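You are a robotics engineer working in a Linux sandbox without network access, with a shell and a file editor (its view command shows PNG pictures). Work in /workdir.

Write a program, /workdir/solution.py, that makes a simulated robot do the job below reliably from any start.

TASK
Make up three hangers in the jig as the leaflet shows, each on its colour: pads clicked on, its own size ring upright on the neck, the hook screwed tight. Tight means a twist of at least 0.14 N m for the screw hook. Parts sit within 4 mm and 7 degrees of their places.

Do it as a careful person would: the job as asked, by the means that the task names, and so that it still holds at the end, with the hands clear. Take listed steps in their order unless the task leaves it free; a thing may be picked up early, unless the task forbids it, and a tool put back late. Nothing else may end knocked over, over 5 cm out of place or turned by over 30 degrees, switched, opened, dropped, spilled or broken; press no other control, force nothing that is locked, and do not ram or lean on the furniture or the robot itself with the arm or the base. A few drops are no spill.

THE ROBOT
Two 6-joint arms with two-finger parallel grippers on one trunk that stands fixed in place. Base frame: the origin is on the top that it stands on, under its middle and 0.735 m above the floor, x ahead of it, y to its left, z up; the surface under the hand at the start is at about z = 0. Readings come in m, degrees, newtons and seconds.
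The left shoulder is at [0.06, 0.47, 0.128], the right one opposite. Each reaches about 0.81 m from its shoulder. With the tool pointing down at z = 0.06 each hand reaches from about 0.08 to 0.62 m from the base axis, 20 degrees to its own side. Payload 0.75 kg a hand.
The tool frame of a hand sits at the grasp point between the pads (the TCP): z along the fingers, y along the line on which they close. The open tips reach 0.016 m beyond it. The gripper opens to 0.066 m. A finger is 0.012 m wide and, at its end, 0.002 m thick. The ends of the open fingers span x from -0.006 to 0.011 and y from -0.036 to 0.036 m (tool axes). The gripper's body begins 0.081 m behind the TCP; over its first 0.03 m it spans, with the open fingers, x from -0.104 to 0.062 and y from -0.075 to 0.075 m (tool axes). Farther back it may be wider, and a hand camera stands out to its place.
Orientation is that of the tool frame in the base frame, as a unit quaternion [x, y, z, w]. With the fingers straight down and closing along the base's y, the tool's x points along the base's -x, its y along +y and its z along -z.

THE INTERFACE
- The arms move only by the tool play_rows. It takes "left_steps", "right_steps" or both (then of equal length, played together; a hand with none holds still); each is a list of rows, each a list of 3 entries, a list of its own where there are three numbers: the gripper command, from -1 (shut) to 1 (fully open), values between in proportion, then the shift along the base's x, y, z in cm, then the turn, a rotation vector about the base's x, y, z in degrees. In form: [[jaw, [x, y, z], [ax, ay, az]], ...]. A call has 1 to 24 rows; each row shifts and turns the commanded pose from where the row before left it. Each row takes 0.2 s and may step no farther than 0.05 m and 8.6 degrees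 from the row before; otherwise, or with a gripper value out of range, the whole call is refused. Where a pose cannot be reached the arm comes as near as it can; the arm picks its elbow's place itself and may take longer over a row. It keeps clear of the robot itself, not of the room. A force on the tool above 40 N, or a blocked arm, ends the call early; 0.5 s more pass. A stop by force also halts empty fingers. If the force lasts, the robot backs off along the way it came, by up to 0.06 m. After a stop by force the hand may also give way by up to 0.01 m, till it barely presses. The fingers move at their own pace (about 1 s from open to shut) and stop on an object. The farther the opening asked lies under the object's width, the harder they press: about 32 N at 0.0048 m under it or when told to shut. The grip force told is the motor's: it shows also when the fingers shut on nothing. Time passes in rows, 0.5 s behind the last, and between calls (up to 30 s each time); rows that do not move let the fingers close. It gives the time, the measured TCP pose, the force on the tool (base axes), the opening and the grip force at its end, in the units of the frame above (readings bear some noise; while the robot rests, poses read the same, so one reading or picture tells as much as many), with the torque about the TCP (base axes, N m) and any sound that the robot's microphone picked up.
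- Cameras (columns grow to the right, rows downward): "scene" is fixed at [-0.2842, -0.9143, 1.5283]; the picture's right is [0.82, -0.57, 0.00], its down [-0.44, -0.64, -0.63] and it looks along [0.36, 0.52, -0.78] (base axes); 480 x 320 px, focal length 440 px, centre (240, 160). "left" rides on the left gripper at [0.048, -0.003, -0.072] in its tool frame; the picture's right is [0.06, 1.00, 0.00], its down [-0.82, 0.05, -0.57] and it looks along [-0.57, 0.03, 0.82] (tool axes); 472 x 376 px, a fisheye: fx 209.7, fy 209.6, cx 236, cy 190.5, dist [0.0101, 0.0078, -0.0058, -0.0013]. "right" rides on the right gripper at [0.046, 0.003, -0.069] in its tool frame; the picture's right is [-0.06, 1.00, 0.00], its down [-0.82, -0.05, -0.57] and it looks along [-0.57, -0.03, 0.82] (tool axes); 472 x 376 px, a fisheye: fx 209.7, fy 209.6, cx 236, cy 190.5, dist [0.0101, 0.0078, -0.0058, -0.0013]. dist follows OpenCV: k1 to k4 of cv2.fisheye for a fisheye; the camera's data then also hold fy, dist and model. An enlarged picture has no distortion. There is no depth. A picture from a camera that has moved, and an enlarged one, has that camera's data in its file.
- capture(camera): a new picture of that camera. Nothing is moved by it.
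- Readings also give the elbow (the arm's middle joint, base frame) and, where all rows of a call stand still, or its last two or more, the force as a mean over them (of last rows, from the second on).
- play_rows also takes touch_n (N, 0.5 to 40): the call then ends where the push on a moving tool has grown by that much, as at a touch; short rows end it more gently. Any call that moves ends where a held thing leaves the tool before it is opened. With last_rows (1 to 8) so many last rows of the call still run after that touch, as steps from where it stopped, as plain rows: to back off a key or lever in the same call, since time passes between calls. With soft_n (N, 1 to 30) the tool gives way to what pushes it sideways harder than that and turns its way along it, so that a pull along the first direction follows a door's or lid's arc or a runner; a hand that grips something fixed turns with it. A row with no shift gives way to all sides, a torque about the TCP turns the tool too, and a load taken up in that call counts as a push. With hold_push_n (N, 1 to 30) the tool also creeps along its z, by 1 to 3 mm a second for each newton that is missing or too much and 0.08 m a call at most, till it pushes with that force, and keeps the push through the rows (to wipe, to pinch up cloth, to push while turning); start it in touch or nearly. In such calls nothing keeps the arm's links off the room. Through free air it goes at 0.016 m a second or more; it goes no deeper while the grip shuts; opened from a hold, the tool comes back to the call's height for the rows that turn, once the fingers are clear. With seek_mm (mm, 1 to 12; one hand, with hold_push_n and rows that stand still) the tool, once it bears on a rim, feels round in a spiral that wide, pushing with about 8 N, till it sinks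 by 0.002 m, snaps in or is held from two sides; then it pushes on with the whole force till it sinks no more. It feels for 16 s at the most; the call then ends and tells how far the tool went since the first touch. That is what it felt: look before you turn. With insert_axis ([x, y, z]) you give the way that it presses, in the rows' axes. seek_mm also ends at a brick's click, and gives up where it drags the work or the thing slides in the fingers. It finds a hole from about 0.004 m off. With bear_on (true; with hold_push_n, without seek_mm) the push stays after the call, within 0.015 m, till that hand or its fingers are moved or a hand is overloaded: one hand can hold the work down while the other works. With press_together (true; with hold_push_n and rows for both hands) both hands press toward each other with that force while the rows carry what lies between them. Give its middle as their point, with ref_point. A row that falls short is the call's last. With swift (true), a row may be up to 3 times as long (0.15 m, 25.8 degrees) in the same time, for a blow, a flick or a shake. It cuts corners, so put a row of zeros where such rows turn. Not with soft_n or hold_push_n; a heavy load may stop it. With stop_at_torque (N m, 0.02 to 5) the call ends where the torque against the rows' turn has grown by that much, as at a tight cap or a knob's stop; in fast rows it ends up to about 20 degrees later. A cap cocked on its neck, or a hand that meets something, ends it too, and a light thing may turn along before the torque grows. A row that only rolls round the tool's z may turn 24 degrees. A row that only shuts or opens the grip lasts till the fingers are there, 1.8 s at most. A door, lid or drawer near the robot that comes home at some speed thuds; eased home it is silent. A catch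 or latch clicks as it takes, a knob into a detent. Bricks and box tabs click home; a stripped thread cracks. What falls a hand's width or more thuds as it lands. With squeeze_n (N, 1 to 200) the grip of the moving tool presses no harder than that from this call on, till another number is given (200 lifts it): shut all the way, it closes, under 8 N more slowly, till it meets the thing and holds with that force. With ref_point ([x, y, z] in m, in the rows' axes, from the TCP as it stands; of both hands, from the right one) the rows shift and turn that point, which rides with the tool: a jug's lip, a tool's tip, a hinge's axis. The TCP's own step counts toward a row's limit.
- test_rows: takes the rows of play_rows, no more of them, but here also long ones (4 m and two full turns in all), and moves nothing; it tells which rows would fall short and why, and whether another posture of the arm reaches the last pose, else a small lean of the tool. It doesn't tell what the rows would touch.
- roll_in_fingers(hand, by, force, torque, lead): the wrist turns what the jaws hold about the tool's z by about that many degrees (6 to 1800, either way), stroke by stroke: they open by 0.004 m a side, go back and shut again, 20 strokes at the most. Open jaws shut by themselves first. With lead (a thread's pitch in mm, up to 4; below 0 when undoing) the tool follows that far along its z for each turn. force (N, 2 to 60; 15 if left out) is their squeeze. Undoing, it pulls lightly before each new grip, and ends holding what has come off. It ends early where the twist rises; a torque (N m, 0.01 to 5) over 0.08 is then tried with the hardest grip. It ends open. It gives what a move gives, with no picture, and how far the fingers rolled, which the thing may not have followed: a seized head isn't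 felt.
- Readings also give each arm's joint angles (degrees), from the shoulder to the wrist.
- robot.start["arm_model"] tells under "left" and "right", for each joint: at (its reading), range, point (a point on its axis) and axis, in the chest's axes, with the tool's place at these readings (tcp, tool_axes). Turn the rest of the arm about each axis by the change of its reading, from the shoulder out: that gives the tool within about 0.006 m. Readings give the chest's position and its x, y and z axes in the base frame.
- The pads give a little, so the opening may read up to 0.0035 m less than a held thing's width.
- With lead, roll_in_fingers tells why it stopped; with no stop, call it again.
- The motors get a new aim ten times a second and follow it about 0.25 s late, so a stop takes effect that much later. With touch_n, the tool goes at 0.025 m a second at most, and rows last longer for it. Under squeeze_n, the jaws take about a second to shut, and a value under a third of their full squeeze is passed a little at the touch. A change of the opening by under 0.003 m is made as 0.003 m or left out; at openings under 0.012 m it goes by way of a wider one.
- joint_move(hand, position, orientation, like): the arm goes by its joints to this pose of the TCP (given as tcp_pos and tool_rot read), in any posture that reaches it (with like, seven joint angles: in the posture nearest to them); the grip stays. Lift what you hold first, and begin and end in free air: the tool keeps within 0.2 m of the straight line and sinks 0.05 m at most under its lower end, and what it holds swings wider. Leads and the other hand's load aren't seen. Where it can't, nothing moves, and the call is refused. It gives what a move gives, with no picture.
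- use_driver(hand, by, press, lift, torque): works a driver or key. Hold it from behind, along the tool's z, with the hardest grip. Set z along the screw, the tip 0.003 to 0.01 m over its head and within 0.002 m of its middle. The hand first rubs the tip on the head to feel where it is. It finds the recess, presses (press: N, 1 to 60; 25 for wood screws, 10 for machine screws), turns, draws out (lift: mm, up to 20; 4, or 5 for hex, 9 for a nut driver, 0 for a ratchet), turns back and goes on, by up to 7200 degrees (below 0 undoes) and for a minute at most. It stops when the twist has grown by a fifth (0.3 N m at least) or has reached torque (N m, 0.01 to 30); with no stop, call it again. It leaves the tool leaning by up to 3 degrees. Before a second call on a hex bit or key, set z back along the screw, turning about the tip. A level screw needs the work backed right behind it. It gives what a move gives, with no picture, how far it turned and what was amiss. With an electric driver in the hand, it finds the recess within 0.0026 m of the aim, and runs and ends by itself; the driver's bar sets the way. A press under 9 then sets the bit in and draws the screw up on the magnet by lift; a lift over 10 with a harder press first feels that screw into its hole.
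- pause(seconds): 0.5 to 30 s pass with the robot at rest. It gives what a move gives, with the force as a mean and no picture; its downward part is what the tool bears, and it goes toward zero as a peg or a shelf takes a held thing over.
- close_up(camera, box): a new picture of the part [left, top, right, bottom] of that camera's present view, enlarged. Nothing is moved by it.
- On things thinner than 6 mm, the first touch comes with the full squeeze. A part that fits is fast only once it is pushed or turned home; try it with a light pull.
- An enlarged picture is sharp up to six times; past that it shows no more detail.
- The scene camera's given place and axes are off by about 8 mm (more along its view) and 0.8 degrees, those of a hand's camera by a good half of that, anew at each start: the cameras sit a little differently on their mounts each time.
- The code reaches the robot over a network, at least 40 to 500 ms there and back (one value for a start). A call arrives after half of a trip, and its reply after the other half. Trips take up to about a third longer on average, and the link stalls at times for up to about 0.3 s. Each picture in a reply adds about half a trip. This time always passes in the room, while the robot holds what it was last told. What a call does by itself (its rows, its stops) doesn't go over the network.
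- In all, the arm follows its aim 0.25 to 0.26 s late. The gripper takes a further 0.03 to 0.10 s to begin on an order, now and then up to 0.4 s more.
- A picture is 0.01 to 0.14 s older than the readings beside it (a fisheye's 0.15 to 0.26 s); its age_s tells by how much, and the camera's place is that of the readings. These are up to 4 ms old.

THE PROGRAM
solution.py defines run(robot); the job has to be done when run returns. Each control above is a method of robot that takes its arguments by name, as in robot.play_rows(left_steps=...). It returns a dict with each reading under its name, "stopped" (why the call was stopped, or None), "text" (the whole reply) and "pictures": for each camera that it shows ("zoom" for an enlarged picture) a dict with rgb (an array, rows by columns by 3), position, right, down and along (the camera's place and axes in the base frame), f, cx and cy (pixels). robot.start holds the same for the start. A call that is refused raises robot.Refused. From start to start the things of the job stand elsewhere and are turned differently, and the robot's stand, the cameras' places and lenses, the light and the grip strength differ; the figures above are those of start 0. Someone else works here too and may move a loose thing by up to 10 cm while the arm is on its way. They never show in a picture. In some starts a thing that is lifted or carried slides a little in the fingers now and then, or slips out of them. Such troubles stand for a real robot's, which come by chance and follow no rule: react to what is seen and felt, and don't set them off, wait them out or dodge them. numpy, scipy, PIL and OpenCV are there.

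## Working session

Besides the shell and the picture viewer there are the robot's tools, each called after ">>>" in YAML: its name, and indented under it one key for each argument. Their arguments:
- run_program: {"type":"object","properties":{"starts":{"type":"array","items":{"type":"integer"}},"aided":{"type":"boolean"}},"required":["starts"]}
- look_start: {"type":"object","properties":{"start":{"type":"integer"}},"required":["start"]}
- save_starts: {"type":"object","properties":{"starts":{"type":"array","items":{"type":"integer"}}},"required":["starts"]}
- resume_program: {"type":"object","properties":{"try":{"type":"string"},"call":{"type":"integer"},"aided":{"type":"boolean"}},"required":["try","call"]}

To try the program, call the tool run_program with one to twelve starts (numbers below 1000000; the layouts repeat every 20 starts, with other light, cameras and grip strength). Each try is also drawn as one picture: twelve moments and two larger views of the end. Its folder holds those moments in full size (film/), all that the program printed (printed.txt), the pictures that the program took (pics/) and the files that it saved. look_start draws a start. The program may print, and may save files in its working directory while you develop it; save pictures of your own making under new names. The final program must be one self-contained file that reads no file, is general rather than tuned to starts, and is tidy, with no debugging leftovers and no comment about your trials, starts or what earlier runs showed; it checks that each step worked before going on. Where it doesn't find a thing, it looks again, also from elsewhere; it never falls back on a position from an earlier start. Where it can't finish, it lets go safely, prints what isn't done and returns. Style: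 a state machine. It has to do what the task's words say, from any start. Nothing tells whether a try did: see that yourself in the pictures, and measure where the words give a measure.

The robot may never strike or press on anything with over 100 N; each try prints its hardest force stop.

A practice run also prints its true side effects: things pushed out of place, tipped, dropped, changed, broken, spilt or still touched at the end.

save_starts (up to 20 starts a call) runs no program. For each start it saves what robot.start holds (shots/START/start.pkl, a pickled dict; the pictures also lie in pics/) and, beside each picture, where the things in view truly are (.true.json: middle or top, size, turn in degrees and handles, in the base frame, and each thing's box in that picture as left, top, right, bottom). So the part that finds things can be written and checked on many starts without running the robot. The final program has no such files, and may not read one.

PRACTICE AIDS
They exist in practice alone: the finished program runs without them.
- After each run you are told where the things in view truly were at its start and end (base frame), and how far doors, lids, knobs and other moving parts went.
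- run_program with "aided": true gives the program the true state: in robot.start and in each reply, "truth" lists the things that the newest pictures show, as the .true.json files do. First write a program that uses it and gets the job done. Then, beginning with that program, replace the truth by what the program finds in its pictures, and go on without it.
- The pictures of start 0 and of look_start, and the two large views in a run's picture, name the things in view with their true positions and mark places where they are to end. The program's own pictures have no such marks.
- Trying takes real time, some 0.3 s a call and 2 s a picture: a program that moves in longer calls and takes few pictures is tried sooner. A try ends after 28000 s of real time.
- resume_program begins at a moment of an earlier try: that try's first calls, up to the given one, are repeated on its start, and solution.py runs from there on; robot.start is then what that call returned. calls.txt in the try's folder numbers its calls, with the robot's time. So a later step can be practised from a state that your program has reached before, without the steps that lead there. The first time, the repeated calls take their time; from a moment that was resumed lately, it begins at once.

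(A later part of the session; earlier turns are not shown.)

View /workdir/view/t.png

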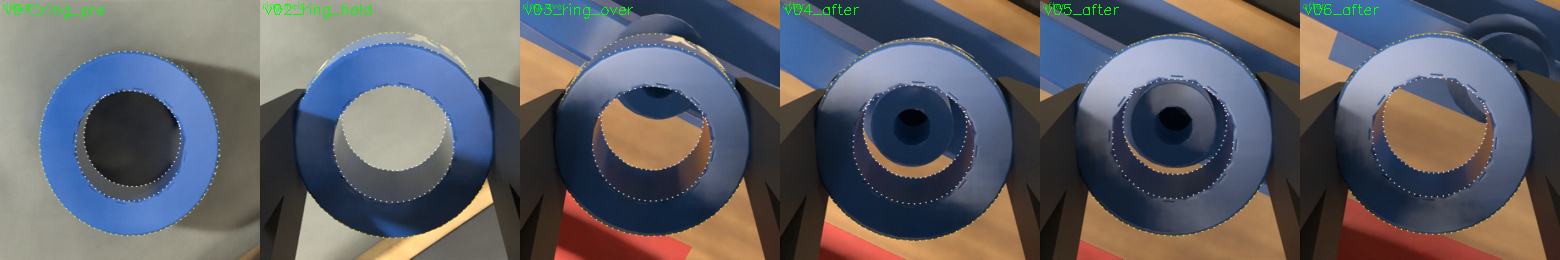

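```bash
cd /workdir; ls; ls src dev; wc -l src/*.py dev/*.py; cat src/a_geometry.py src/b_vision.py
```

```text
dev
pics
runs
shots
solution.py
src
start0
view
dev:
__pycache__
an1.py
an2.py
boot.py
bundle.py
calls.py
cmdtrack.py
exp.py
fing.pkl
grid.py
kin.pkl
kin0.py
lib.py
m1.py
mont.py
mounts.pkl
parts.py
pm.py
scenes.pkl
stops.py
survey.pkl
t1.py
t10.py
t11.py
t12.py
t13.py
t14.py
t15.py
t16.py
t17.py
t18.py
t19.py
t2.py
t20.py
t21.py
t22.py
t3.py
t4.py
t5.py
t6.py
t7.py
t8.py
t9.py
tile.py
truth.py
vis.py

src:
__pycache__
a_geometry.py
b_vision.py
c_models.py
d_parts.py
e_kinematics.py
f_arm.py
g_setup.py
h_plan.py
   202 src/a_geometry.py
   215 src/b_vision.py
    71 src/c_models.py
    91 src/d_parts.py
   199 src/e_kinematics.py
   273 src/f_arm.py
    93 src/g_setup.py
   100 src/h_plan.py
    15 dev/an1.py
     7 dev/an2.py
    18 dev/boot.py
    39 dev/bundle.py
    12 dev/calls.py
    16 dev/cmdtrack.py
    85 dev/exp.py
    14 dev/grid.py
    31 dev/kin0.py
   102 dev/lib.py
    20 dev/m1.py
     8 dev/mont.py
    17 dev/parts.py
    60 dev/pm.py
    10 dev/stops.py
    15 dev/t1.py
    17 dev/t10.py
    29 dev/t11.py
    22 dev/t12.py
     9 dev/t13.py
    18 dev/t14.py
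    12 dev/t15.py
    19 dev/t16.py
     9 dev/t17.py
     9 dev/t18.py
    13 dev/t19.py
     9 dev/t2.py
    22 dev/t20.py
    21 dev/t21.py
    13 dev/t22.py
    17 dev/t3.py
     9 dev/t4.py
    28 dev/t5.py
    29 dev/t6.py
    31 dev/t7.py
    37 dev/t8.py
    31 dev/t9.py
    18 dev/tile.py
    15 dev/truth.py
    28 dev/vis.py
  2178 total
import itertools
import math

import cv2
import numpy as np
from scipy.spatial import ConvexHull
from scipy.spatial.transform import Rotation

MM = 0.001
X, Y, Z = np.eye(3)


# ---------------------------------------------------------------------------------------------
# Rigid poses (4 x 4 matrices; metres and degrees)
# ---------------------------------------------------------------------------------------------

def turn(vector):
    """Rotation matrix of a rotation vector in degrees."""
    return cv2.Rodrigues(np.radians(np.asarray(vector, float)))[0]


def turn_of(matrix):
    return Rotation.from_matrix(matrix[:3, :3]).as_rotvec(degrees=True)


def pose(place=(0, 0, 0), rotation=None):
    result = np.eye(4)
    result[:3, 3] = place
    if rotation is not None:
        result[:3, :3] = rotation
    return result


def spin(vector):
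    return pose(rotation=turn(vector))


def inv(frame):
    return pose(-frame[:3, :3].T @ frame[:3, 3], frame[:3, :3].T)


def tidy(frame):
    """Clears a pose of rounding errors."""
    return pose(frame[:3, 3], Rotation.from_matrix(frame[:3, :3]).as_matrix())


def nudge(change):
    """The pose of a shift (m) and a rotation vector (radians)."""
    return pose(change[:3], turn(np.degrees(change[3:])))


def put(frame, points):
    return np.asarray(points, float) @ frame[:3, :3].T + frame[:3, 3]


def norm(vector):
    return float(np.linalg.norm(vector))


def unit(vectors):
    return vectors / np.maximum(np.linalg.norm(vectors, axis=-1, keepdims=True), 1e-12)


def angle(a, b):
    return math.degrees(math.atan2(norm(np.cross(a, b)), np.dot(a, b)))


def heading(vector):
    return math.degrees(math.atan2(vector[1], vector[0]))


def wrap(degrees, period=360):
    return (degrees + period / 2) % period - period / 2


def swing(a, b):
    """The least rotation that takes direction a to direction b."""
    return turn(unit(np.cross(a, b)) * angle(a, b))


def gap(a, b):
    """Distance and angle between two poses."""
    return norm(a[:3, 3] - b[:3, 3]), norm(turn_of(inv(a) @ b))


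def blend(a, b, share):
    return pose(a[:3, 3] + share * (b[:3, 3] - a[:3, 3]),
                a[:3, :3] @ turn(share * turn_of(inv(a) @ b)))


def about(point, rotation):
    """The motion that turns things about a point."""
    return pose(point - rotation @ point, rotation)


# ---------------------------------------------------------------------------------------------
# Shapes: edges to be matched in pictures, and convex lumps that hide things or are in the way
# ---------------------------------------------------------------------------------------------

ANY, PALE, DARK, WOOD, RED, YELLOW, BLUE, METAL = range(8)


class Lump:
    def __init__(self, points):
        hull = ConvexHull(points)
        self.points = points[hull.vertices]
        self.planes = np.unique(hull.equations.round(7), axis=0)
        self.centre = (self.points.min(0) + self.points.max(0)) / 2
        self.radius = np.linalg.norm(self.points - self.centre, axis=1).max()

    def blocks(self, points, eye, grow):
        """Which of the points it hides from the eye."""
        ways = points - eye
        share = np.clip(ways @ (self.centre - eye) / (ways * ways).sum(1), 0, 1)
        miss = np.linalg.norm(eye + share[:, None] * ways - self.centre, axis=1)
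        near = np.flatnonzero(miss < self.radius + 2 * abs(grow))
        hidden = np.zeros(len(points), bool)
        if len(near):
            rate = ways[near] @ self.planes[:, :3].T
            rate[np.abs(rate) < 1e-12] = 1e-12
            cross = (grow - self.planes[:, 3] - self.planes[:, :3] @ eye) / rate
            enter = np.where(rate < 0, cross, 0).max(1)
            hidden[near] = enter < np.where(rate > 0, cross, 1).min(1).clip(max=1)
        return hidden

    def distance(self, points):
        """A lower bound of the points' distance from it, below zero inside."""
        return (points @ self.planes[:, :3].T + self.planes[:, 3]).max(1)


class Shape:
    """Sizes are given in mm and kept in m."""

    def __init__(self, spacing):
        self.spacing = spacing
        self.lumps = []
        self.samples = np.zeros((0, 15))

    def lump(self, points):
        self.lumps.append(Lump(np.reshape(points, (-1, 3)) * MM))

    def edges(self, starts, ends, faces_a, faces_b, colour, creased, spacing=None):
        """Samples edges that lie between faces of the given normals."""
        lengths = np.linalg.norm(ends - starts, axis=1)
        counts = np.ceil(lengths / (spacing or self.spacing) - 0.0123).astype(int)
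        index = np.repeat(np.arange(len(counts)), counts)
        share = (np.arange(len(index)) - (counts.cumsum() - counts)[index] + 0.5) / counts[index]
        points = starts[index] + share[:, None] * (ends - starts)[index]
        self.samples = np.vstack([self.samples, np.column_stack([
            points * MM, unit(ends - starts)[index], faces_a[index], faces_b[index],
            np.full(len(index), colour), np.broadcast_to(creased, len(counts))[index],
            (lengths[index] / counts[index]) * MM])])

    def mark(self, corners, colour, spacing=None):
        """The border of a flat patch that faces up, of that colour to the left of the way round."""
        starts = np.asarray(corners, float)
        ends = np.roll(starts, -1, 0)
        up = np.tile(Z, (len(starts), 1))
        self.edges(starts, ends, up, unit(np.cross(ends - starts, up)), colour, 2, spacing)

    def loft(self, loops, colour, crease=40, solid=True, spacing=None):
        """A closed surface through loops that have the same number of points."""
        loops = np.asarray(loops, float)
        closed = np.allclose(loops[0], loops[-1])
        ahead = np.roll(loops, -1, 1)
        faces = np.cross(ahead[1:] - loops[:-1], loops[1:] - ahead[:-1])
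        caps = np.cross(loops, ahead).sum(1)
        volume = (faces * loops[:-1]).sum() + caps[-1] @ loops[-1, 0] - caps[0] @ loops[0, 0]
        faces, caps = unit(faces) * np.sign(volume), unit(caps) * np.sign(volume)
        flat = np.ones((1, loops.shape[1], 1))
        below = np.concatenate([faces[-1:] if closed else -caps[0] * flat, faces])
        above = np.concatenate([faces, faces[:1] if closed else caps[-1] * flat])
        last = len(loops) - closed
        for group in ((loops[:last], ahead[:last], below[:last], above[:last]),
                      (loops[:-1], loops[1:], faces, np.roll(faces, 1, 1))):
            starts, ends, a, b = (part.reshape(-1, 3) for part in group)
            bend = (a * b).sum(1)
            keep = bend < 1 - 1e-6
            self.edges(starts[keep], ends[keep], a[keep], b[keep], colour,
                       bend[keep] < math.cos(math.radians(crease)), spacing)
        if solid:
            self.lump(loops)

    def box(self, low, high, colour, **options):
        self.loft([[(low[0], low[1], z), (high[0], low[1], z), (high[0], high[1], z),
                    (low[0], high[1], z)] for z in (low[2], high[2])], colour, **options)

    def lathe(self, profile, colour, centre=(0, 0, 0), sides=32, **options):
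        """A body of revolution about z, from (radius, height) pairs."""
        self.loft([circle(radius, height, sides) + centre for radius, height in profile],
                  colour, **options)

    def blocks(self, points, eye, grow):
        hidden = np.zeros(len(points), bool)
        for lump in self.lumps:
            hidden |= lump.blocks(points, eye, grow)
        return hidden


def circle(radius, height, sides):
    steps = np.arange(sides) * 2 * math.pi / sides
    return np.column_stack([radius * np.cos(steps), radius * np.sin(steps), np.full(sides, height)])
from a_geometry import *  # DEV


# ---------------------------------------------------------------------------------------------
# Pictures, and the fitting of shapes to their edges
# ---------------------------------------------------------------------------------------------

class View:
    """A picture. Its frame has x to the right, y down and z along the line of sight."""

    def __init__(self, picture):
        self.rgb = np.asarray(picture["rgb"])
        self.frame = pose(picture["position"], Rotation.from_matrix(np.column_stack(
            [picture["right"], picture["down"], picture["along"]])).as_matrix())
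        self.focal = np.array([picture["f"], picture.get("fy", picture["f"])])
        self.middle = np.array([picture["cx"], picture["cy"]]) - 0.5
        self.dist = np.asarray(picture["dist"]) if picture.get("model") == "fisheye" else None
        self.height, self.width = self.rgb.shape[:2]
        self.screens = []

    def bend(self, theta):
        return theta * (1 + sum(k * theta ** (2 * n + 2) for n, k in enumerate(self.dist)))

    def project(self, local):
        """Pixels of points that are given in the camera's frame."""
        if self.dist is None:
            scale = 1 / np.maximum(local[..., 2], 1e-4)
        else:
            radius = np.maximum(np.hypot(local[..., 0], local[..., 1]), 1e-9)
            scale = self.bend(np.minimum(np.arctan2(radius, local[..., 2]), 1.4)) / radius
        return local[..., :2] * scale[..., None] * self.focal + self.middle

    def pixels(self, points):
        return self.project(put(inv(self.frame), points))

    def rays(self, pixels):
        """Directions in the base frame."""
        flat = (np.asarray(pixels, float) - self.middle) / self.focal
        depth = np.ones(flat.shape[:-1])
        if self.dist is not None:
            radius = np.maximum(np.linalg.norm(flat, axis=-1), 1e-9)
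            theta = radius.copy()
            for _ in range(4):
                theta = np.minimum(theta + radius - self.bend(theta), 1.45)
            depth = radius / np.tan(theta)
        return unit(np.concatenate([flat, depth[..., None]], -1)) @ self.frame[:3, :3].T

    def on_level(self, pixels, height):
        rays = self.rays(pixels)
        eye = self.frame[:3, 3]
        return eye + rays * ((height - eye[2]) / np.minimum(rays[..., 2:], -0.05))

    def shows(self, pixels, border=3):
        inside = ((pixels > border) & (pixels < [self.width - 1 - border, self.height - 1 - border]))
        inside = inside.all(-1)
        if self.dist is not None:
            offset = pixels - self.middle
            inside &= (np.linalg.norm(offset, axis=-1) < 226 - border) & (offset[..., 1] < 135)
        return inside

    def screened(self, points):
        """Which points (base frame) lie behind what rides with the camera."""
        hidden = np.zeros(len(points), bool)
        for shape, place, grow in self.screens:
            back = inv(self.frame @ place)
            hidden |= shape.blocks(put(back, points), put(back, self.frame[:3, 3]), grow)
        return hidden

    def colours(self, pixels):
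        pixels = pixels.astype(np.float32)
        return cv2.remap(self.rgb.astype(np.float32), pixels[..., 0], pixels[..., 1],
                         cv2.INTER_LINEAR, borderMode=cv2.BORDER_REPLICATE)


def tint(rgb, colour):
    """A measure that is higher on a thing of that colour than round it."""
    r, g, b = rgb[..., 0], rgb[..., 1], rgb[..., 2]
    total = r + g + b + 30
    if colour == PALE:
        return 0.3 * np.log(b + 10) - 0.5 * np.abs(r - b) / total
    if colour == DARK:
        return -0.35 * np.log(total)
    if colour == WOOD:
        return (r - b) / total + 0.15 * np.log(total)
    if colour == YELLOW:
        return 1.5 * (g - b) / total + 0.05 * np.log(total)
    return (r - g) / total if colour == RED else (b - r) / total


class Outline:
    """The edges of a placed shape that a view should show."""

    def __init__(self, view, shape, place, others=(), pitch=5.0, only=None):
        self.view = view
        samples = shape.samples if only is None else shape.samples[only(shape.samples[:, :3])]
        eye = put(inv(place), view.frame[:3, 3])
        sight = unit(eye - samples[:, :3])
        face_a, face_b = (samples[:, 6:9] * sight).sum(1), (samples[:, 9:12] * sight).sum(1)
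        creased = samples[:, 13]
        rim = ((face_a > 0) != (face_b > 0)) & (creased < 2)
        keep = rim | ((creased == 1) & (np.minimum(face_a, face_b) > 0.08))
        keep |= (creased == 2) & (face_a > 0.15)
        samples, rim = samples[keep], rim[keep] | (creased[keep] == 2)
        points = put(place, samples[:, :3])
        pixels = view.pixels(points)
        along = view.pixels(points + samples[:, 3:6] @ place[:3, :3].T * 1e-5) - pixels
        length = np.linalg.norm(along, axis=1) * 1e5 * samples[:, 14]
        keep = np.flatnonzero(view.shows(pixels) & ((points - view.frame[:3, 3]) @ view.frame[:3, 2] > 0.01))
        keep = keep[np.diff(np.floor(np.cumsum(np.minimum(length[keep] / pitch, 1)) + 0.5), prepend=0) > 0]
        keep = keep[~view.screened(points[keep])]
        for other, where in ((shape, place), *others):
            back = inv(where)
            keep = keep[~other.blocks(put(back, points[keep]), put(back, view.frame[:3, 3]), -0.25 * MM)]
        samples = samples[keep]
        self.local, self.pixels, self.along = samples[:, :3], pixels[keep], unit(along[keep])
        outward = (samples[:, 6:9] * (samples[:, 13:14] < 2) + samples[:, 9:12]) @ place[:3, :3].T
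        across = self.along[:, ::-1] * [1, -1]
        sense = ((view.pixels(points[keep] + outward * 1e-5) - self.pixels) * across).sum(1)
        self.across = across * np.where(sense < 0, -1, 1)[:, None]
        self.colour = np.where(rim[keep], samples[:, 12], ANY)
        scale = view.focal[0] * MM / norm(eye)
        self.calm = int(np.clip(2.2 * scale + 2, 4, 14)) if METAL in self.colour else 0

    def find(self, reach):
        """Notes the three best edges across each sample: their offsets and strengths."""
        stride = max(1.0, reach / 14)
        count = math.ceil(reach / stride) + 4
        steps = np.arange(-count, count + 1 + self.calm) * stride
        self.offsets = self.strengths = np.zeros((0, 3))
        if not len(self.pixels):
            return
        line = self.pixels[:, None] + steps[:, None] * self.across[:, None]
        taps = np.array([-1.5, 0, 1.5]) * stride
        rgb = self.view.colours(np.concatenate([line + t * self.along[:, None] for t in taps]))
        rgb = rgb.reshape(3, len(line), -1, 3).mean(0)
        inner, outer = (rgb[:, :-4] + rgb[:, 1:-3]) / 2, (rgb[:, 3:-1] + rgb[:, 4:]) / 2
        step = 0.35 * np.linalg.norm(np.log((inner + 10) / (outer + 10)), axis=2) / math.sqrt(3)
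        for colour in np.unique(self.colour[self.colour != ANY]):
            rows = self.colour == colour
            if colour != METAL:
                step[rows] = tint(inner[rows], colour) - tint(outer[rows], colour)
        middle = step[:, 1:-1]
        peaks = np.where((middle >= step[:, :-2]) & (middle > step[:, 2:]), middle, 0)
        if self.calm:
            # Polished metal has strong edges within it; its rim is the one with none farther out.
            beyond = np.max([np.roll(middle, -k, 1) for k in range(3, self.calm + 1)], 0)
            rims = 0.015 + 0.1 * (peaks / (peaks + 0.03) - beyond / (beyond + 0.03) - 0.1)
            peaks = np.where((self.colour == METAL)[:, None], rims, peaks)
            peaks[:, -self.calm:] = 0
        peaks *= self.view.shows(line[:, 3:-3], 1)
        best = np.argsort(-peaks, 1)[:, :3]
        rows = np.arange(len(line))[:, None]
        window = rgb[rows[..., None], best[..., None] + np.arange(7)]
        first, last = window[:, :, :2].mean(2), window[:, :, -2:].mean(2)
        change = (first - last)[:, :, None]
        share = ((window - last[:, :, None]) * change).sum(3) / ((change * change).sum(3) + 1e-6)
        shift = np.clip(share[:, :, 1:-1].clip(-0.1, 1.1).sum(2) - 2.5, -1.5, 1.5)
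        self.offsets = steps[best + 3] + shift * stride
        self.strengths = np.clip((peaks[rows, best] - 0.015) / 0.07, 0, 1)


class Fit:
    """Moves a pivot, and the shapes that ride on it, till their edges lie on those in the views.

    spread holds the doubt of the first guess, along (m) and about (degrees) the pivot's axes.
    reaches are the widths of the search in pixels, one for each round. parts lists the shapes
    with their poses on the pivot, or gives that list for a view.
    """

    def __init__(self, views, parts, pivot, spread, reaches, others=(), only=None, pitch=5.0):
        sigma = np.concatenate([spread[:3], np.radians(spread[3:])])
        self.pivot = pivot = tidy(pivot)
        for reach in reaches:
            self.outlines = []
            for view in views:
                riders = parts(view) if callable(parts) else parts
                placed = [(shape, self.pivot @ place) for shape, place in riders]
                for n, (shape, place) in enumerate(placed):
                    rest = [*placed[:n], *placed[n + 1:], *others]
                    outline = Outline(view, shape, place, rest, pitch, only)
                    outline.find(reach)
                    outline.riding = put(riders[n][1], outline.local)
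                    self.outlines.append(outline)
            self.count = sum(len(outline.pixels) for outline in self.outlines)
            self.share, self.doubt = 0.0, np.diag(sigma ** 2)
            if self.count < 8:
                break
            self.settle(pivot, sigma, reach)
        self.motion = self.pivot @ inv(pivot)
        self.error = math.sqrt(np.trace(self.doubt[:3, :3]))

    def shifts(self, pivot):
        return np.concatenate([((o.view.pixels(put(pivot, o.riding)) - o.pixels) * o.across).sum(1)
                               for o in self.outlines])

    def settle(self, start, sigma, reach):
        offsets = np.concatenate([outline.offsets for outline in self.outlines])
        strengths = np.concatenate([outline.strengths for outline in self.outlines])
        origin = self.pivot
        slope = np.column_stack([self.shifts(origin @ nudge(step)) for step in np.eye(6) * 1e-5]) * 1e5
        moved = inv(start) @ origin
        before = np.concatenate([moved[:3, 3], np.radians(turn_of(moved))])
        change = np.zeros(6)
        for width in np.geomspace(max(reach / 2, 1), max(reach / 10, 0.6), 10):
            miss = offsets - (slope @ change)[:, None]
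            weight = strengths * np.exp(-0.5 * (miss / width) ** 2)
            weight /= weight.sum(1, keepdims=True) + 0.1
            scale = 1 / (4 * width ** 2)
            normal = scale * (slope.T * weight.sum(1)) @ slope + np.diag(sigma ** -2.0)
            pull = scale * slope.T @ (weight * miss).sum(1) - (before + change) / sigma ** 2
            change += np.linalg.solve(normal, pull)
        self.pivot = origin @ nudge(change)
        self.doubt = np.linalg.inv(normal)
        self.matched = (strengths * (np.abs(miss) < max(1.5, reach / 5))).max(1)
        self.share = float(np.mean(self.matched > 0.25))
```

```bash
cd /workdir; cat src/c_models.py src/d_parts.py src/e_kinematics.py
```

```text
from b_vision import *  # DEV

BOARD = np.array([165.1, 420.5])
BOARD_TOP = 11.0
SOCKETS = [(115.4, -351.3), (115.4, -283.3), (115.4, -215.2)]
SOCKET_TOP = 24.7
PLATE_TOP = 31.0
PITCH = 80.0
PATCHES = {YELLOW: -1, RED: 0, BLUE: 1}


def make_bench():
    """The jig on its board, with the hook sockets and the hanger rack; the jig's middle is the origin."""
    bench = Shape(4)
    bench.box((-109.5, -154.5, BOARD_TOP), (109.5, 154.5, PLATE_TOP), WOOD)
    rail = [(0, PLATE_TOP), (8.4, PLATE_TOP), (8.4, 43), (2.5, 43), (0, 39.1)]
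    stop = [(0, PLATE_TOP), (11, PLATE_TOP), (11, 43), (2.5, 43), (0, 39.1)]
    for colour, k in PATCHES.items():
        x = k * PITCH
        bench.mark([(x + dx, y, PLATE_TOP) for dx, y in ((-20, -45), (20, -45), (20, 45), (-20, 45))], colour, 2)
        bench.lathe([(9.3, BOARD_TOP), (9.3, SOCKET_TOP)], WOOD, (*SOCKETS[k + 1], 0), 24)
        for end in (-1, 1):
            bench.loft([[(x + dx, end * (140.9 + dy), z) for dy, z in stop] for dx in (-14.85, 14.85)],
                       ANY, 30, spacing=2)
            for side in (-1, 1):
                bench.loft([[(x + side * (6.45 + dx), end * y, z) for dx, z in rail] for y in (105, 140.9)],
                           ANY, 30, spacing=2)
                y = 277.6 + 62.3 * k
                bench.box((end * 105.5, y + side * 6.6, BOARD_TOP), (end * 135, y + side * 12.5, 22), WOOD)
    a, b = BOARD - 5
    bench.mark([(-a, -b, BOARD_TOP), (-a, b, BOARD_TOP), (a, b, BOARD_TOP), (a, -b, BOARD_TOP)], WOOD)
    bench.lump([(x * BOARD[0], y * BOARD[1], z) for x in (-1, 1) for y in (-1, 1) for z in (0, BOARD_TOP - 0.3)])
    return bench


def make_surroundings():
    """The leaflet on its stand, the tub and the two walls, all a little larger than they are."""
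    things = Shape(9)
    things.lump([(x, y, z) for y in (-290, 270) for x, z in ((188, 0), (335, 290), (420, 290), (420, 0))])
    for low, high in (((-170, -760, 0), (240, -545, 85)), ((-500, 640, 0), (500, 760, 900)),
                      ((400, -760, 0), (500, 760, 900))):
        things.lump(list(itertools.product(*zip(low, high))))
    return things


def make_stand():
    """The robot's own fixed parts, in its base frame."""
    stand = Shape(9)
    for x, y, radius, top in ((0, 0, 62, 900), (60, 470, 115, 50), (60, -470, 115, 50), (60, 470, 85, 200),
                              (60, -470, 85, 200)):
        stand.lump([circle(radius, z, 12) + (x, y, 0) for z in (0, top)])
    return stand


def make_finger(side):
    finger = Shape(0.7)
    tip = [(-1.5, -0.07, 16), (8.53, -0.07, 16), (8.53, 1.52, 16), (-1.5, 1.52, 16)]
    root = [(-18.1, 4.59, -30), (17.39, 4.59, -30), (17.39, 22.59, -30), (-18.1, 17.6, -30)]
    finger.loft(np.array([tip, root]) * [1, side, 1], DARK, crease=179)
    finger.lump(np.array(root + [(x, y, -58) for x in (-29, 23) for y in (7, 28)]) * [1, side, 1])
    finger.lump([(x, side * y, z) for x, z in ((-29, -50), (20, -42), (29, -45), (33, -56), (22, -81),
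                                              (-24, -81)) for y in (6, 30)])
    return finger


BENCH, SURROUNDINGS, STAND = make_bench(), make_surroundings(), make_stand()
FINGERS = {side: make_finger(side) for side in (-1, 1)}


def fingers_at(opening):
    return [(FINGERS[side], pose((0, side * opening / 2, 0))) for side in (-1, 1)]
from c_models import *  # DEV


# ---------------------------------------------------------------------------------------------
# The parts. Each has z up as it sits in the finished hanger, and x along the hanger.
# ---------------------------------------------------------------------------------------------

NECK_TOP, COLLAR_TOP, PEG_AT, PEG_TOP, ARM_TOP = 88.2, 72.3, 114.0, 33.0, 26.0
CHANNEL_TOP, PAD_TOP = 10.3, 21.0
RING_RADIUS, RING_TOP = 13.5, 14.6
STUB, LOOP_AT, LOOP_RADIUS, WIRE = 12.0, 50.0, 21.0, 2.1


def make_hanger(colour):
    hanger = Shape(1.5)
    sections = [(13, 44.2, 72, 5.87), (22, 42.5, 70.2, 5.87), (31, 38, 65.5, 5.87), (42, 29.8, 57, 5.87),
                (55, 18.2, 44.6, 5.87), (66, 9.1, 35.6, 5.87), (74, 4.3, 30.3, 5.87), (82, 1.4, 27.1, 5.87),
                (90, 0, ARM_TOP, 5.87), (136, 0, ARM_TOP, 5.87), (140, 2.8, 21.7, 4.74)]
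    bevel = 0.84
    half = np.array([[(x, side * y, z) for side in (1, -1) for y, z in (
        (wide - bevel, low), (wide, low + bevel), (wide, high - bevel), (wide - bevel, high))[::side]]
        for x, low, high, wide in sections])
    loops = np.concatenate([half[::-1] * [-1, 1, 1], half])
    hanger.loft(loops, colour, 60, solid=False)
    for pair in zip(loops, loops[1:]):
        hanger.lump(pair)
    hanger.lathe([(11.04, 68.2), (11.04, COLLAR_TOP)], ANY, spacing=0.7)
    hanger.lathe([(7.46, COLLAR_TOP - 1), (7.46, NECK_TOP)], ANY, spacing=0.7)
    hanger.mark(circle(3.38, NECK_TOP, 16), DARK, 0.7)
    for end in (-1, 1):
        hanger.lathe([(3, ARM_TOP - 1), (3, PEG_TOP - 1.5), (2, PEG_TOP)], ANY, (end * PEG_AT, 0, 0), 16, spacing=0.7)
    return hanger


def make_pad():
    pad = Shape(2.5)
    way = circle(1, 0, 40) @ turn(Z * 4.5)
    plan = way * (np.abs(way) ** 3.5).sum(1, keepdims=True) ** (-1 / 3.5) * (22.6, 16.8, 0)
    plan[:, 0] = plan[:, 0].clip(-22.15, 22.15)
    loops = np.array([plan * scale + Z * z for scale, z in ((1, 0), (1, 11.5), (0.8, 17.9), (0.5, 19.9), (0.1, PAD_TOP))])
    pad.loft(loops, PALE, 70, solid=False)
    pad.samples = pad.samples[(np.abs(pad.samples[:, 1]) > 6.7 * MM) | (pad.samples[:, 2] > CHANNEL_TOP * MM)]
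    for side in (-1, 1):
        mouth = np.array([(side * 22.15, y, z) for y, z in ((-6.5, 0), (-6.5, CHANNEL_TOP), (6.5, CHANNEL_TOP), (6.5, 0))])
        pad.edges(mouth[:-1], mouth[1:], np.tile(side * X, (3, 1)), np.array([Y, -Z, -Y]), PALE, 1, 0.8)
        lip = np.array([(-22.15, side * 6.5, 0), (22.15, side * 6.5, 0)])
        pad.edges(lip[:1], lip[1:], -Z[None], -side * Y[None], PALE, 1, 1.5)
        foot = np.vstack([plan[side * plan[:, 1] > 6.5], lip])
        pad.lump([foot, foot + Z * 11])
    loops[0, :, 2] = CHANNEL_TOP
    pad.lump(loops)
    return pad


def make_ring(colour):
    ring = Shape(1)
    profile = [(8.1, 0), (RING_RADIUS, 0), (RING_RADIUS, RING_TOP), (8.1, RING_TOP)]
    ring.lathe(profile + profile[:1], colour, solid=False)
    ring.samples[np.hypot(*ring.samples[:, :2].T) < 10 * MM, 12] = ANY
    loops = np.array([circle(radius, z, 16) for radius, z in profile])
    for k in range(16):
        ring.lump(loops[:, [k - 1, k]])
    return ring


def wire_path():
    """The middle line of the hook, from the flange to the open end."""
    steps = np.radians(np.linspace(-39, 206, 13))
    loop = LOOP_RADIUS * np.column_stack([np.cos(steps), 0 * steps, np.sin(steps)]) + Z * LOOP_AT
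    return np.vstack([Z * 4, Z * 22, loop])


def make_hook():
    hook = Shape(1.3)
    path = wire_path()
    legs = unit(np.diff(path, axis=0))
    along = unit(np.vstack([legs[:1], legs[1:] + legs[:-1], legs[-1:]]))
    across = np.cross(Y, along) / np.append(1, (along[1:] * legs).sum(1))[:, None]
    rim = circle(WIRE, 0, 12)
    loops = path[:, None] + rim[:, :1] * across[:, None] + rim[:, 1:2] * Y
    hook.loft(loops, METAL, 179, solid=False)
    for pair in zip(loops, loops[1:]):
        hook.lump(pair)
    hook.lathe([(10, 0), (10, 3), (3, 5)], METAL, spacing=0.7)
    hook.lathe([(2, -STUB), (3, 1.5 - STUB), (3, 0.5)], METAL, sides=16, crease=179, spacing=0.7)
    return hook


HANGERS = {colour: make_hanger(colour) for colour in PATCHES}
RINGS = {colour: make_ring(colour) for colour in PATCHES}
PAD, HOOK = make_pad(), make_hook()
from d_parts import *  # DEV


# ---------------------------------------------------------------------------------------------
# Kinematics. The world frame is the jig's: its origin lies on the table under the jig's middle.
# ---------------------------------------------------------------------------------------------

SHOULDERS = {"left": np.array([0.06, 0.47, 0.128]), "right": np.array([0.06, -0.47, 0.128])}
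UPPER_ARM, FOREARM, WRIST = np.array([0.05955, 0, 0.3]), 0.3, 0.1997
JOINT_LOW = np.array([-120, -70, 27, -140, 12, -169])
JOINT_HIGH = np.array([120, 66, 150, 140, 121, 169])
DOWNWARD = np.diag([-1.0, 1.0, -1.0])


def hinge(axis, degrees):
    """Rotation matrices about the y (1) or z (2) axis."""
    radians = np.radians(degrees)
    a, b = (axis + 1) % 3, (axis + 2) % 3
    result = np.zeros(np.shape(radians) + (3, 3))
    result[..., axis, axis] = 1
    result[..., a, a] = result[..., b, b] = np.cos(radians)
    result[..., b, a] = np.sin(radians)
    result[..., a, b] = -np.sin(radians)
    return result


def links(joints):
    """The elbow, the wrist and the tool's pose, from the shoulder."""
    q = np.moveaxis(joints, -1, 0)
    waist = hinge(2, q[0])
    forearm = waist @ hinge(1, q[1] + q[2])
    elbow = waist @ hinge(1, q[1]) @ UPPER_ARM
    wrist = elbow + FOREARM * forearm[..., 2]
    tool = np.zeros(q.shape[1:] + (4, 4))
    tool[..., :3, :3] = forearm @ hinge(2, q[3]) @ hinge(1, q[4]) @ hinge(2, q[5])
    tool[..., :3, 3] = wrist + WRIST * tool[..., :3, 2]
    tool[..., 3, 3] = 1
    return elbow, wrist, tool


def solve(tool):
    """Joint angles for tool poses that are given from the shoulder; out of reach the elbow is straight."""
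    wrist = tool[..., :3, 3] - WRIST * tool[..., :3, 2]
    upper, crook = norm(UPPER_ARM), math.atan2(UPPER_ARM[0], UPPER_ARM[2])
    bend = np.arccos(np.clip(((wrist ** 2).sum(-1) - upper ** 2 - FOREARM ** 2) / (2 * upper * FOREARM), -1, 1))
    waist = np.degrees(np.arctan2(wrist[..., 1], wrist[..., 0]))
    lift = np.degrees(np.arctan2(np.hypot(wrist[..., 0], wrist[..., 1]), wrist[..., 2]) - crook
                      - np.arctan2(FOREARM * np.sin(bend), upper + FOREARM * np.cos(bend)))
    elbow = np.degrees(bend + crook)
    rest = np.swapaxes(hinge(2, waist) @ hinge(1, lift + elbow), -1, -2) @ tool[..., :3, :3]
    return np.stack([waist, lift, elbow, np.degrees(np.arctan2(rest[..., 1, 2], rest[..., 0, 2])),
                     np.degrees(np.arccos(np.clip(rest[..., 2, 2], -1, 1))),
                     np.degrees(np.arctan2(rest[..., 2, 1], -rest[..., 2, 0]))], -1)


def leeway(joints):
    """How many degrees the joints keep from the ends of their working range."""
    return np.minimum(joints - JOINT_LOW, JOINT_HIGH - joints).min(-1)


def pointing(yaw=0.0, lean=0.0):
    """The tool pointing down, then leant towards where its camera looks, which is along yaw."""
    return turn(Z * yaw) @ turn(Y * -lean) @ DOWNWARD


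def differences(a, b):
    """Poses b as small shifts and turns (radians) in the axes of poses a."""
    back = np.swapaxes(a[..., :3, :3], -1, -2)
    shift = (back @ (b[..., :3, 3] - a[..., :3, 3])[..., None])[..., 0]
    return np.concatenate([shift, Rotation.from_matrix(back @ b[..., :3, :3]).as_rotvec()], -1)


class Kinematics:
    """Where the tool truly is at given joint readings, as learnt from pictures of the bench.

    The unknowns are the shoulder's pose, the zero of each joint and a small offset of the tool.
    """

    PRIOR = np.concatenate([[0.04, 0.04, 0.005], np.radians([0.6, 0.6, 5, 0.8, 0.8, 0.8, 3.5, 1.5, 4]),
                            [0.0015] * 3, np.radians([0.4] * 3)])
    SCATTER = np.concatenate([[0.4 * MM] * 3, np.radians([0.1] * 3)])

    def __init__(self, shoulder):
        self.origin = shoulder
        self.values = np.zeros(18)
        self.doubt = np.diag(self.PRIOR ** 2)
        self.sightings = []

    @property
    def shoulder(self):
        return self.origin @ nudge(self.values[:6])

    def tool(self, joints, values=None):
        values = self.values if values is None else values
        return self.origin @ nudge(values[:6]) @ links(joints + np.degrees(values[6:12]))[2] @ nudge(values[12:])

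    def joints(self, tools):
        return solve(inv(self.shoulder) @ tools @ inv(nudge(self.values[12:]))) - np.degrees(self.values[6:12])

    def slopes(self, joints):
        now = self.tool(joints)
        return np.stack([differences(now, self.tool(joints, self.values + step))
                         for step in np.eye(18) * 1e-6], -1) * 1e6

    def spread(self, joints):
        """The doubt of the tool's pose, along (m) and about (degrees) its own axes."""
        slopes = self.slopes(joints)
        sigma = np.sqrt(np.diag(slopes @ self.doubt @ slopes.T) + self.SCATTER ** 2)
        return np.concatenate([sigma[:3], np.degrees(sigma[3:])])

    def learn(self, joints, tool, doubt):
        self.sightings.append((joints, tool, np.linalg.inv(doubt + np.diag(self.SCATTER ** 2))))
        joints, tools, weights = map(np.array, zip(*self.sightings))
        for attempt in range(4 if len(joints) < 12 else 2):
            misses, slopes = differences(self.tool(joints), tools), self.slopes(joints)
            surprise = np.einsum("ni,nij,nj->n", misses, weights, misses)
            trust = 1 / (1 + surprise / 20) if attempt or len(joints) >= 12 else np.ones(len(joints))
            weighted = np.swapaxes(slopes, 1, 2) @ (weights * trust[:, None, None])
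            self.doubt = np.linalg.inv((weighted @ slopes).sum(0) + np.diag(self.PRIOR ** -2.0))
            self.values = self.values + self.doubt @ (
                (weighted @ misses[..., None]).sum(0)[:, 0] - self.values / self.PRIOR ** 2)


# ---------------------------------------------------------------------------------------------
# Keeping clear of things
# ---------------------------------------------------------------------------------------------

def crate(low, high, spacing):
    """Points all over a box, in m, from sizes in mm."""
    axes = [np.linspace(a, b, math.ceil((b - a) / spacing) + 1) for a, b in zip(low, high)]
    points = np.stack(np.meshgrid(*axes), -1).reshape(-1, 3)
    return points[(np.isclose(points, low) | np.isclose(points, high)).any(1)] * MM


def finger_points():
    """Points on the finger that lies towards +y, from its inner face at the tip."""
    sections = np.array([(16, -1.5, 8.5, 0, 1.6), (-30, -18, 17.5, 4.6, 22), (-55, -29, 34, 6, 30),
                         (-81, -24, 22, 6, 30)])
    rows = []
    for z in (16, 12, 8, 3, -2, -8, -14, -21, -29, -37, -46, -55, -66):
        low, high, inner, outer = (np.interp(-z, -sections[:, 0], sections[:, n]) for n in range(1, 5))
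        rows += [(x, y, z) for x in np.linspace(low, high, math.ceil((high - low) / 9) + 1)
                 for y in np.linspace(inner, outer, math.ceil((outer - inner) / 9) + 1)]
    return np.array(rows) * MM


FINGER_POINTS = finger_points()
BODY_POINTS = np.vstack([crate((-23, -75, -108), (23, 75, -81), 16), crate((-34, -30, -135), (34, 30, -85), 20),
                         crate((-104, -23, -135), (-50, 23, -84), 18), crate((42, -10, -88), (62, 10, -66), 22)])


class Room:
    """The height of everything that stands on the table."""

    CELL = 2 * MM
    CORNER = np.array([-0.5, -0.76])
    SIZE = (500, 760)

    def __init__(self, items, ground=None):
        self.heights = np.zeros(self.SIZE, np.float32) if ground is None else ground.heights.copy()
        self.widened = {}
        for shape, place in items:
            for lump in shape.lumps:
                self.stamp(lump, place)

    def cells(self, points):
        cells = np.rint((points[..., :2] - self.CORNER) / self.CELL).astype(int)
        return cells[..., 0].clip(0, self.SIZE[0] - 1), cells[..., 1].clip(0, self.SIZE[1] - 1)

    def stamp(self, lump, place):
        window = tuple(slice(max(c.min() - 1, 0), c.max() + 2) for c in self.cells(put(place, lump.points)))
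        x, y = (self.CORNER[n] + np.arange(self.SIZE[n])[window[n]] * self.CELL for n in (0, 1))
        normals = lump.planes[:, :3] @ place[:3, :3].T
        room = normals @ place[:3, 3] - lump.planes[:, 3] + np.hypot(normals[:, 0], normals[:, 1]) * self.CELL / 2
        rise = np.where(np.abs(normals[:, 2]) < 1e-6, 1e-6, normals[:, 2])
        levels = (room - x[:, None, None] * normals[:, 0] - y[:, None] * normals[:, 1]) / rise
        top = np.minimum(levels[..., rise > 0].min(-1), put(place, lump.points)[:, 2].max())
        solid = top >= levels[..., rise < 0].max(-1)
        self.heights[window] = np.maximum(self.heights[window], np.where(solid, top, 0))

    def level(self, points, radius=0.0):
        """The greatest height within a radius of each point."""
        cells = round(radius / self.CELL)
        if cells not in self.widened:
            form = cv2.MORPH_ELLIPSE if 1 < cells < 8 else cv2.MORPH_RECT
            self.widened[cells] = cv2.dilate(self.heights, cv2.getStructuringElement(form, (2 * cells + 1,) * 2))
        return self.widened[cells][self.cells(points)]

    def headroom(self, tools, points, radius):
        """How far points that ride on each pose stay above things."""
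        spots = points @ np.swapaxes(tools[..., :3, :3], -1, -2) + tools[..., None, :3, 3]
        return (spots[..., 2] - self.level(spots, radius)).min(-1)

    def admits(self, tools, opening, margin, under=None):
        """Whether the hand is clear at each pose: by margin to the sides, by under below the fingers."""
        finger = FINGER_POINTS + Y * opening / 2
        under = margin if under is None else under
        return ((self.headroom(tools, np.vstack([finger, finger * [1, -1, 1]]), margin) > under)
                & (self.headroom(tools, BODY_POINTS, margin + 7 * MM) > margin + 2 * MM))
```

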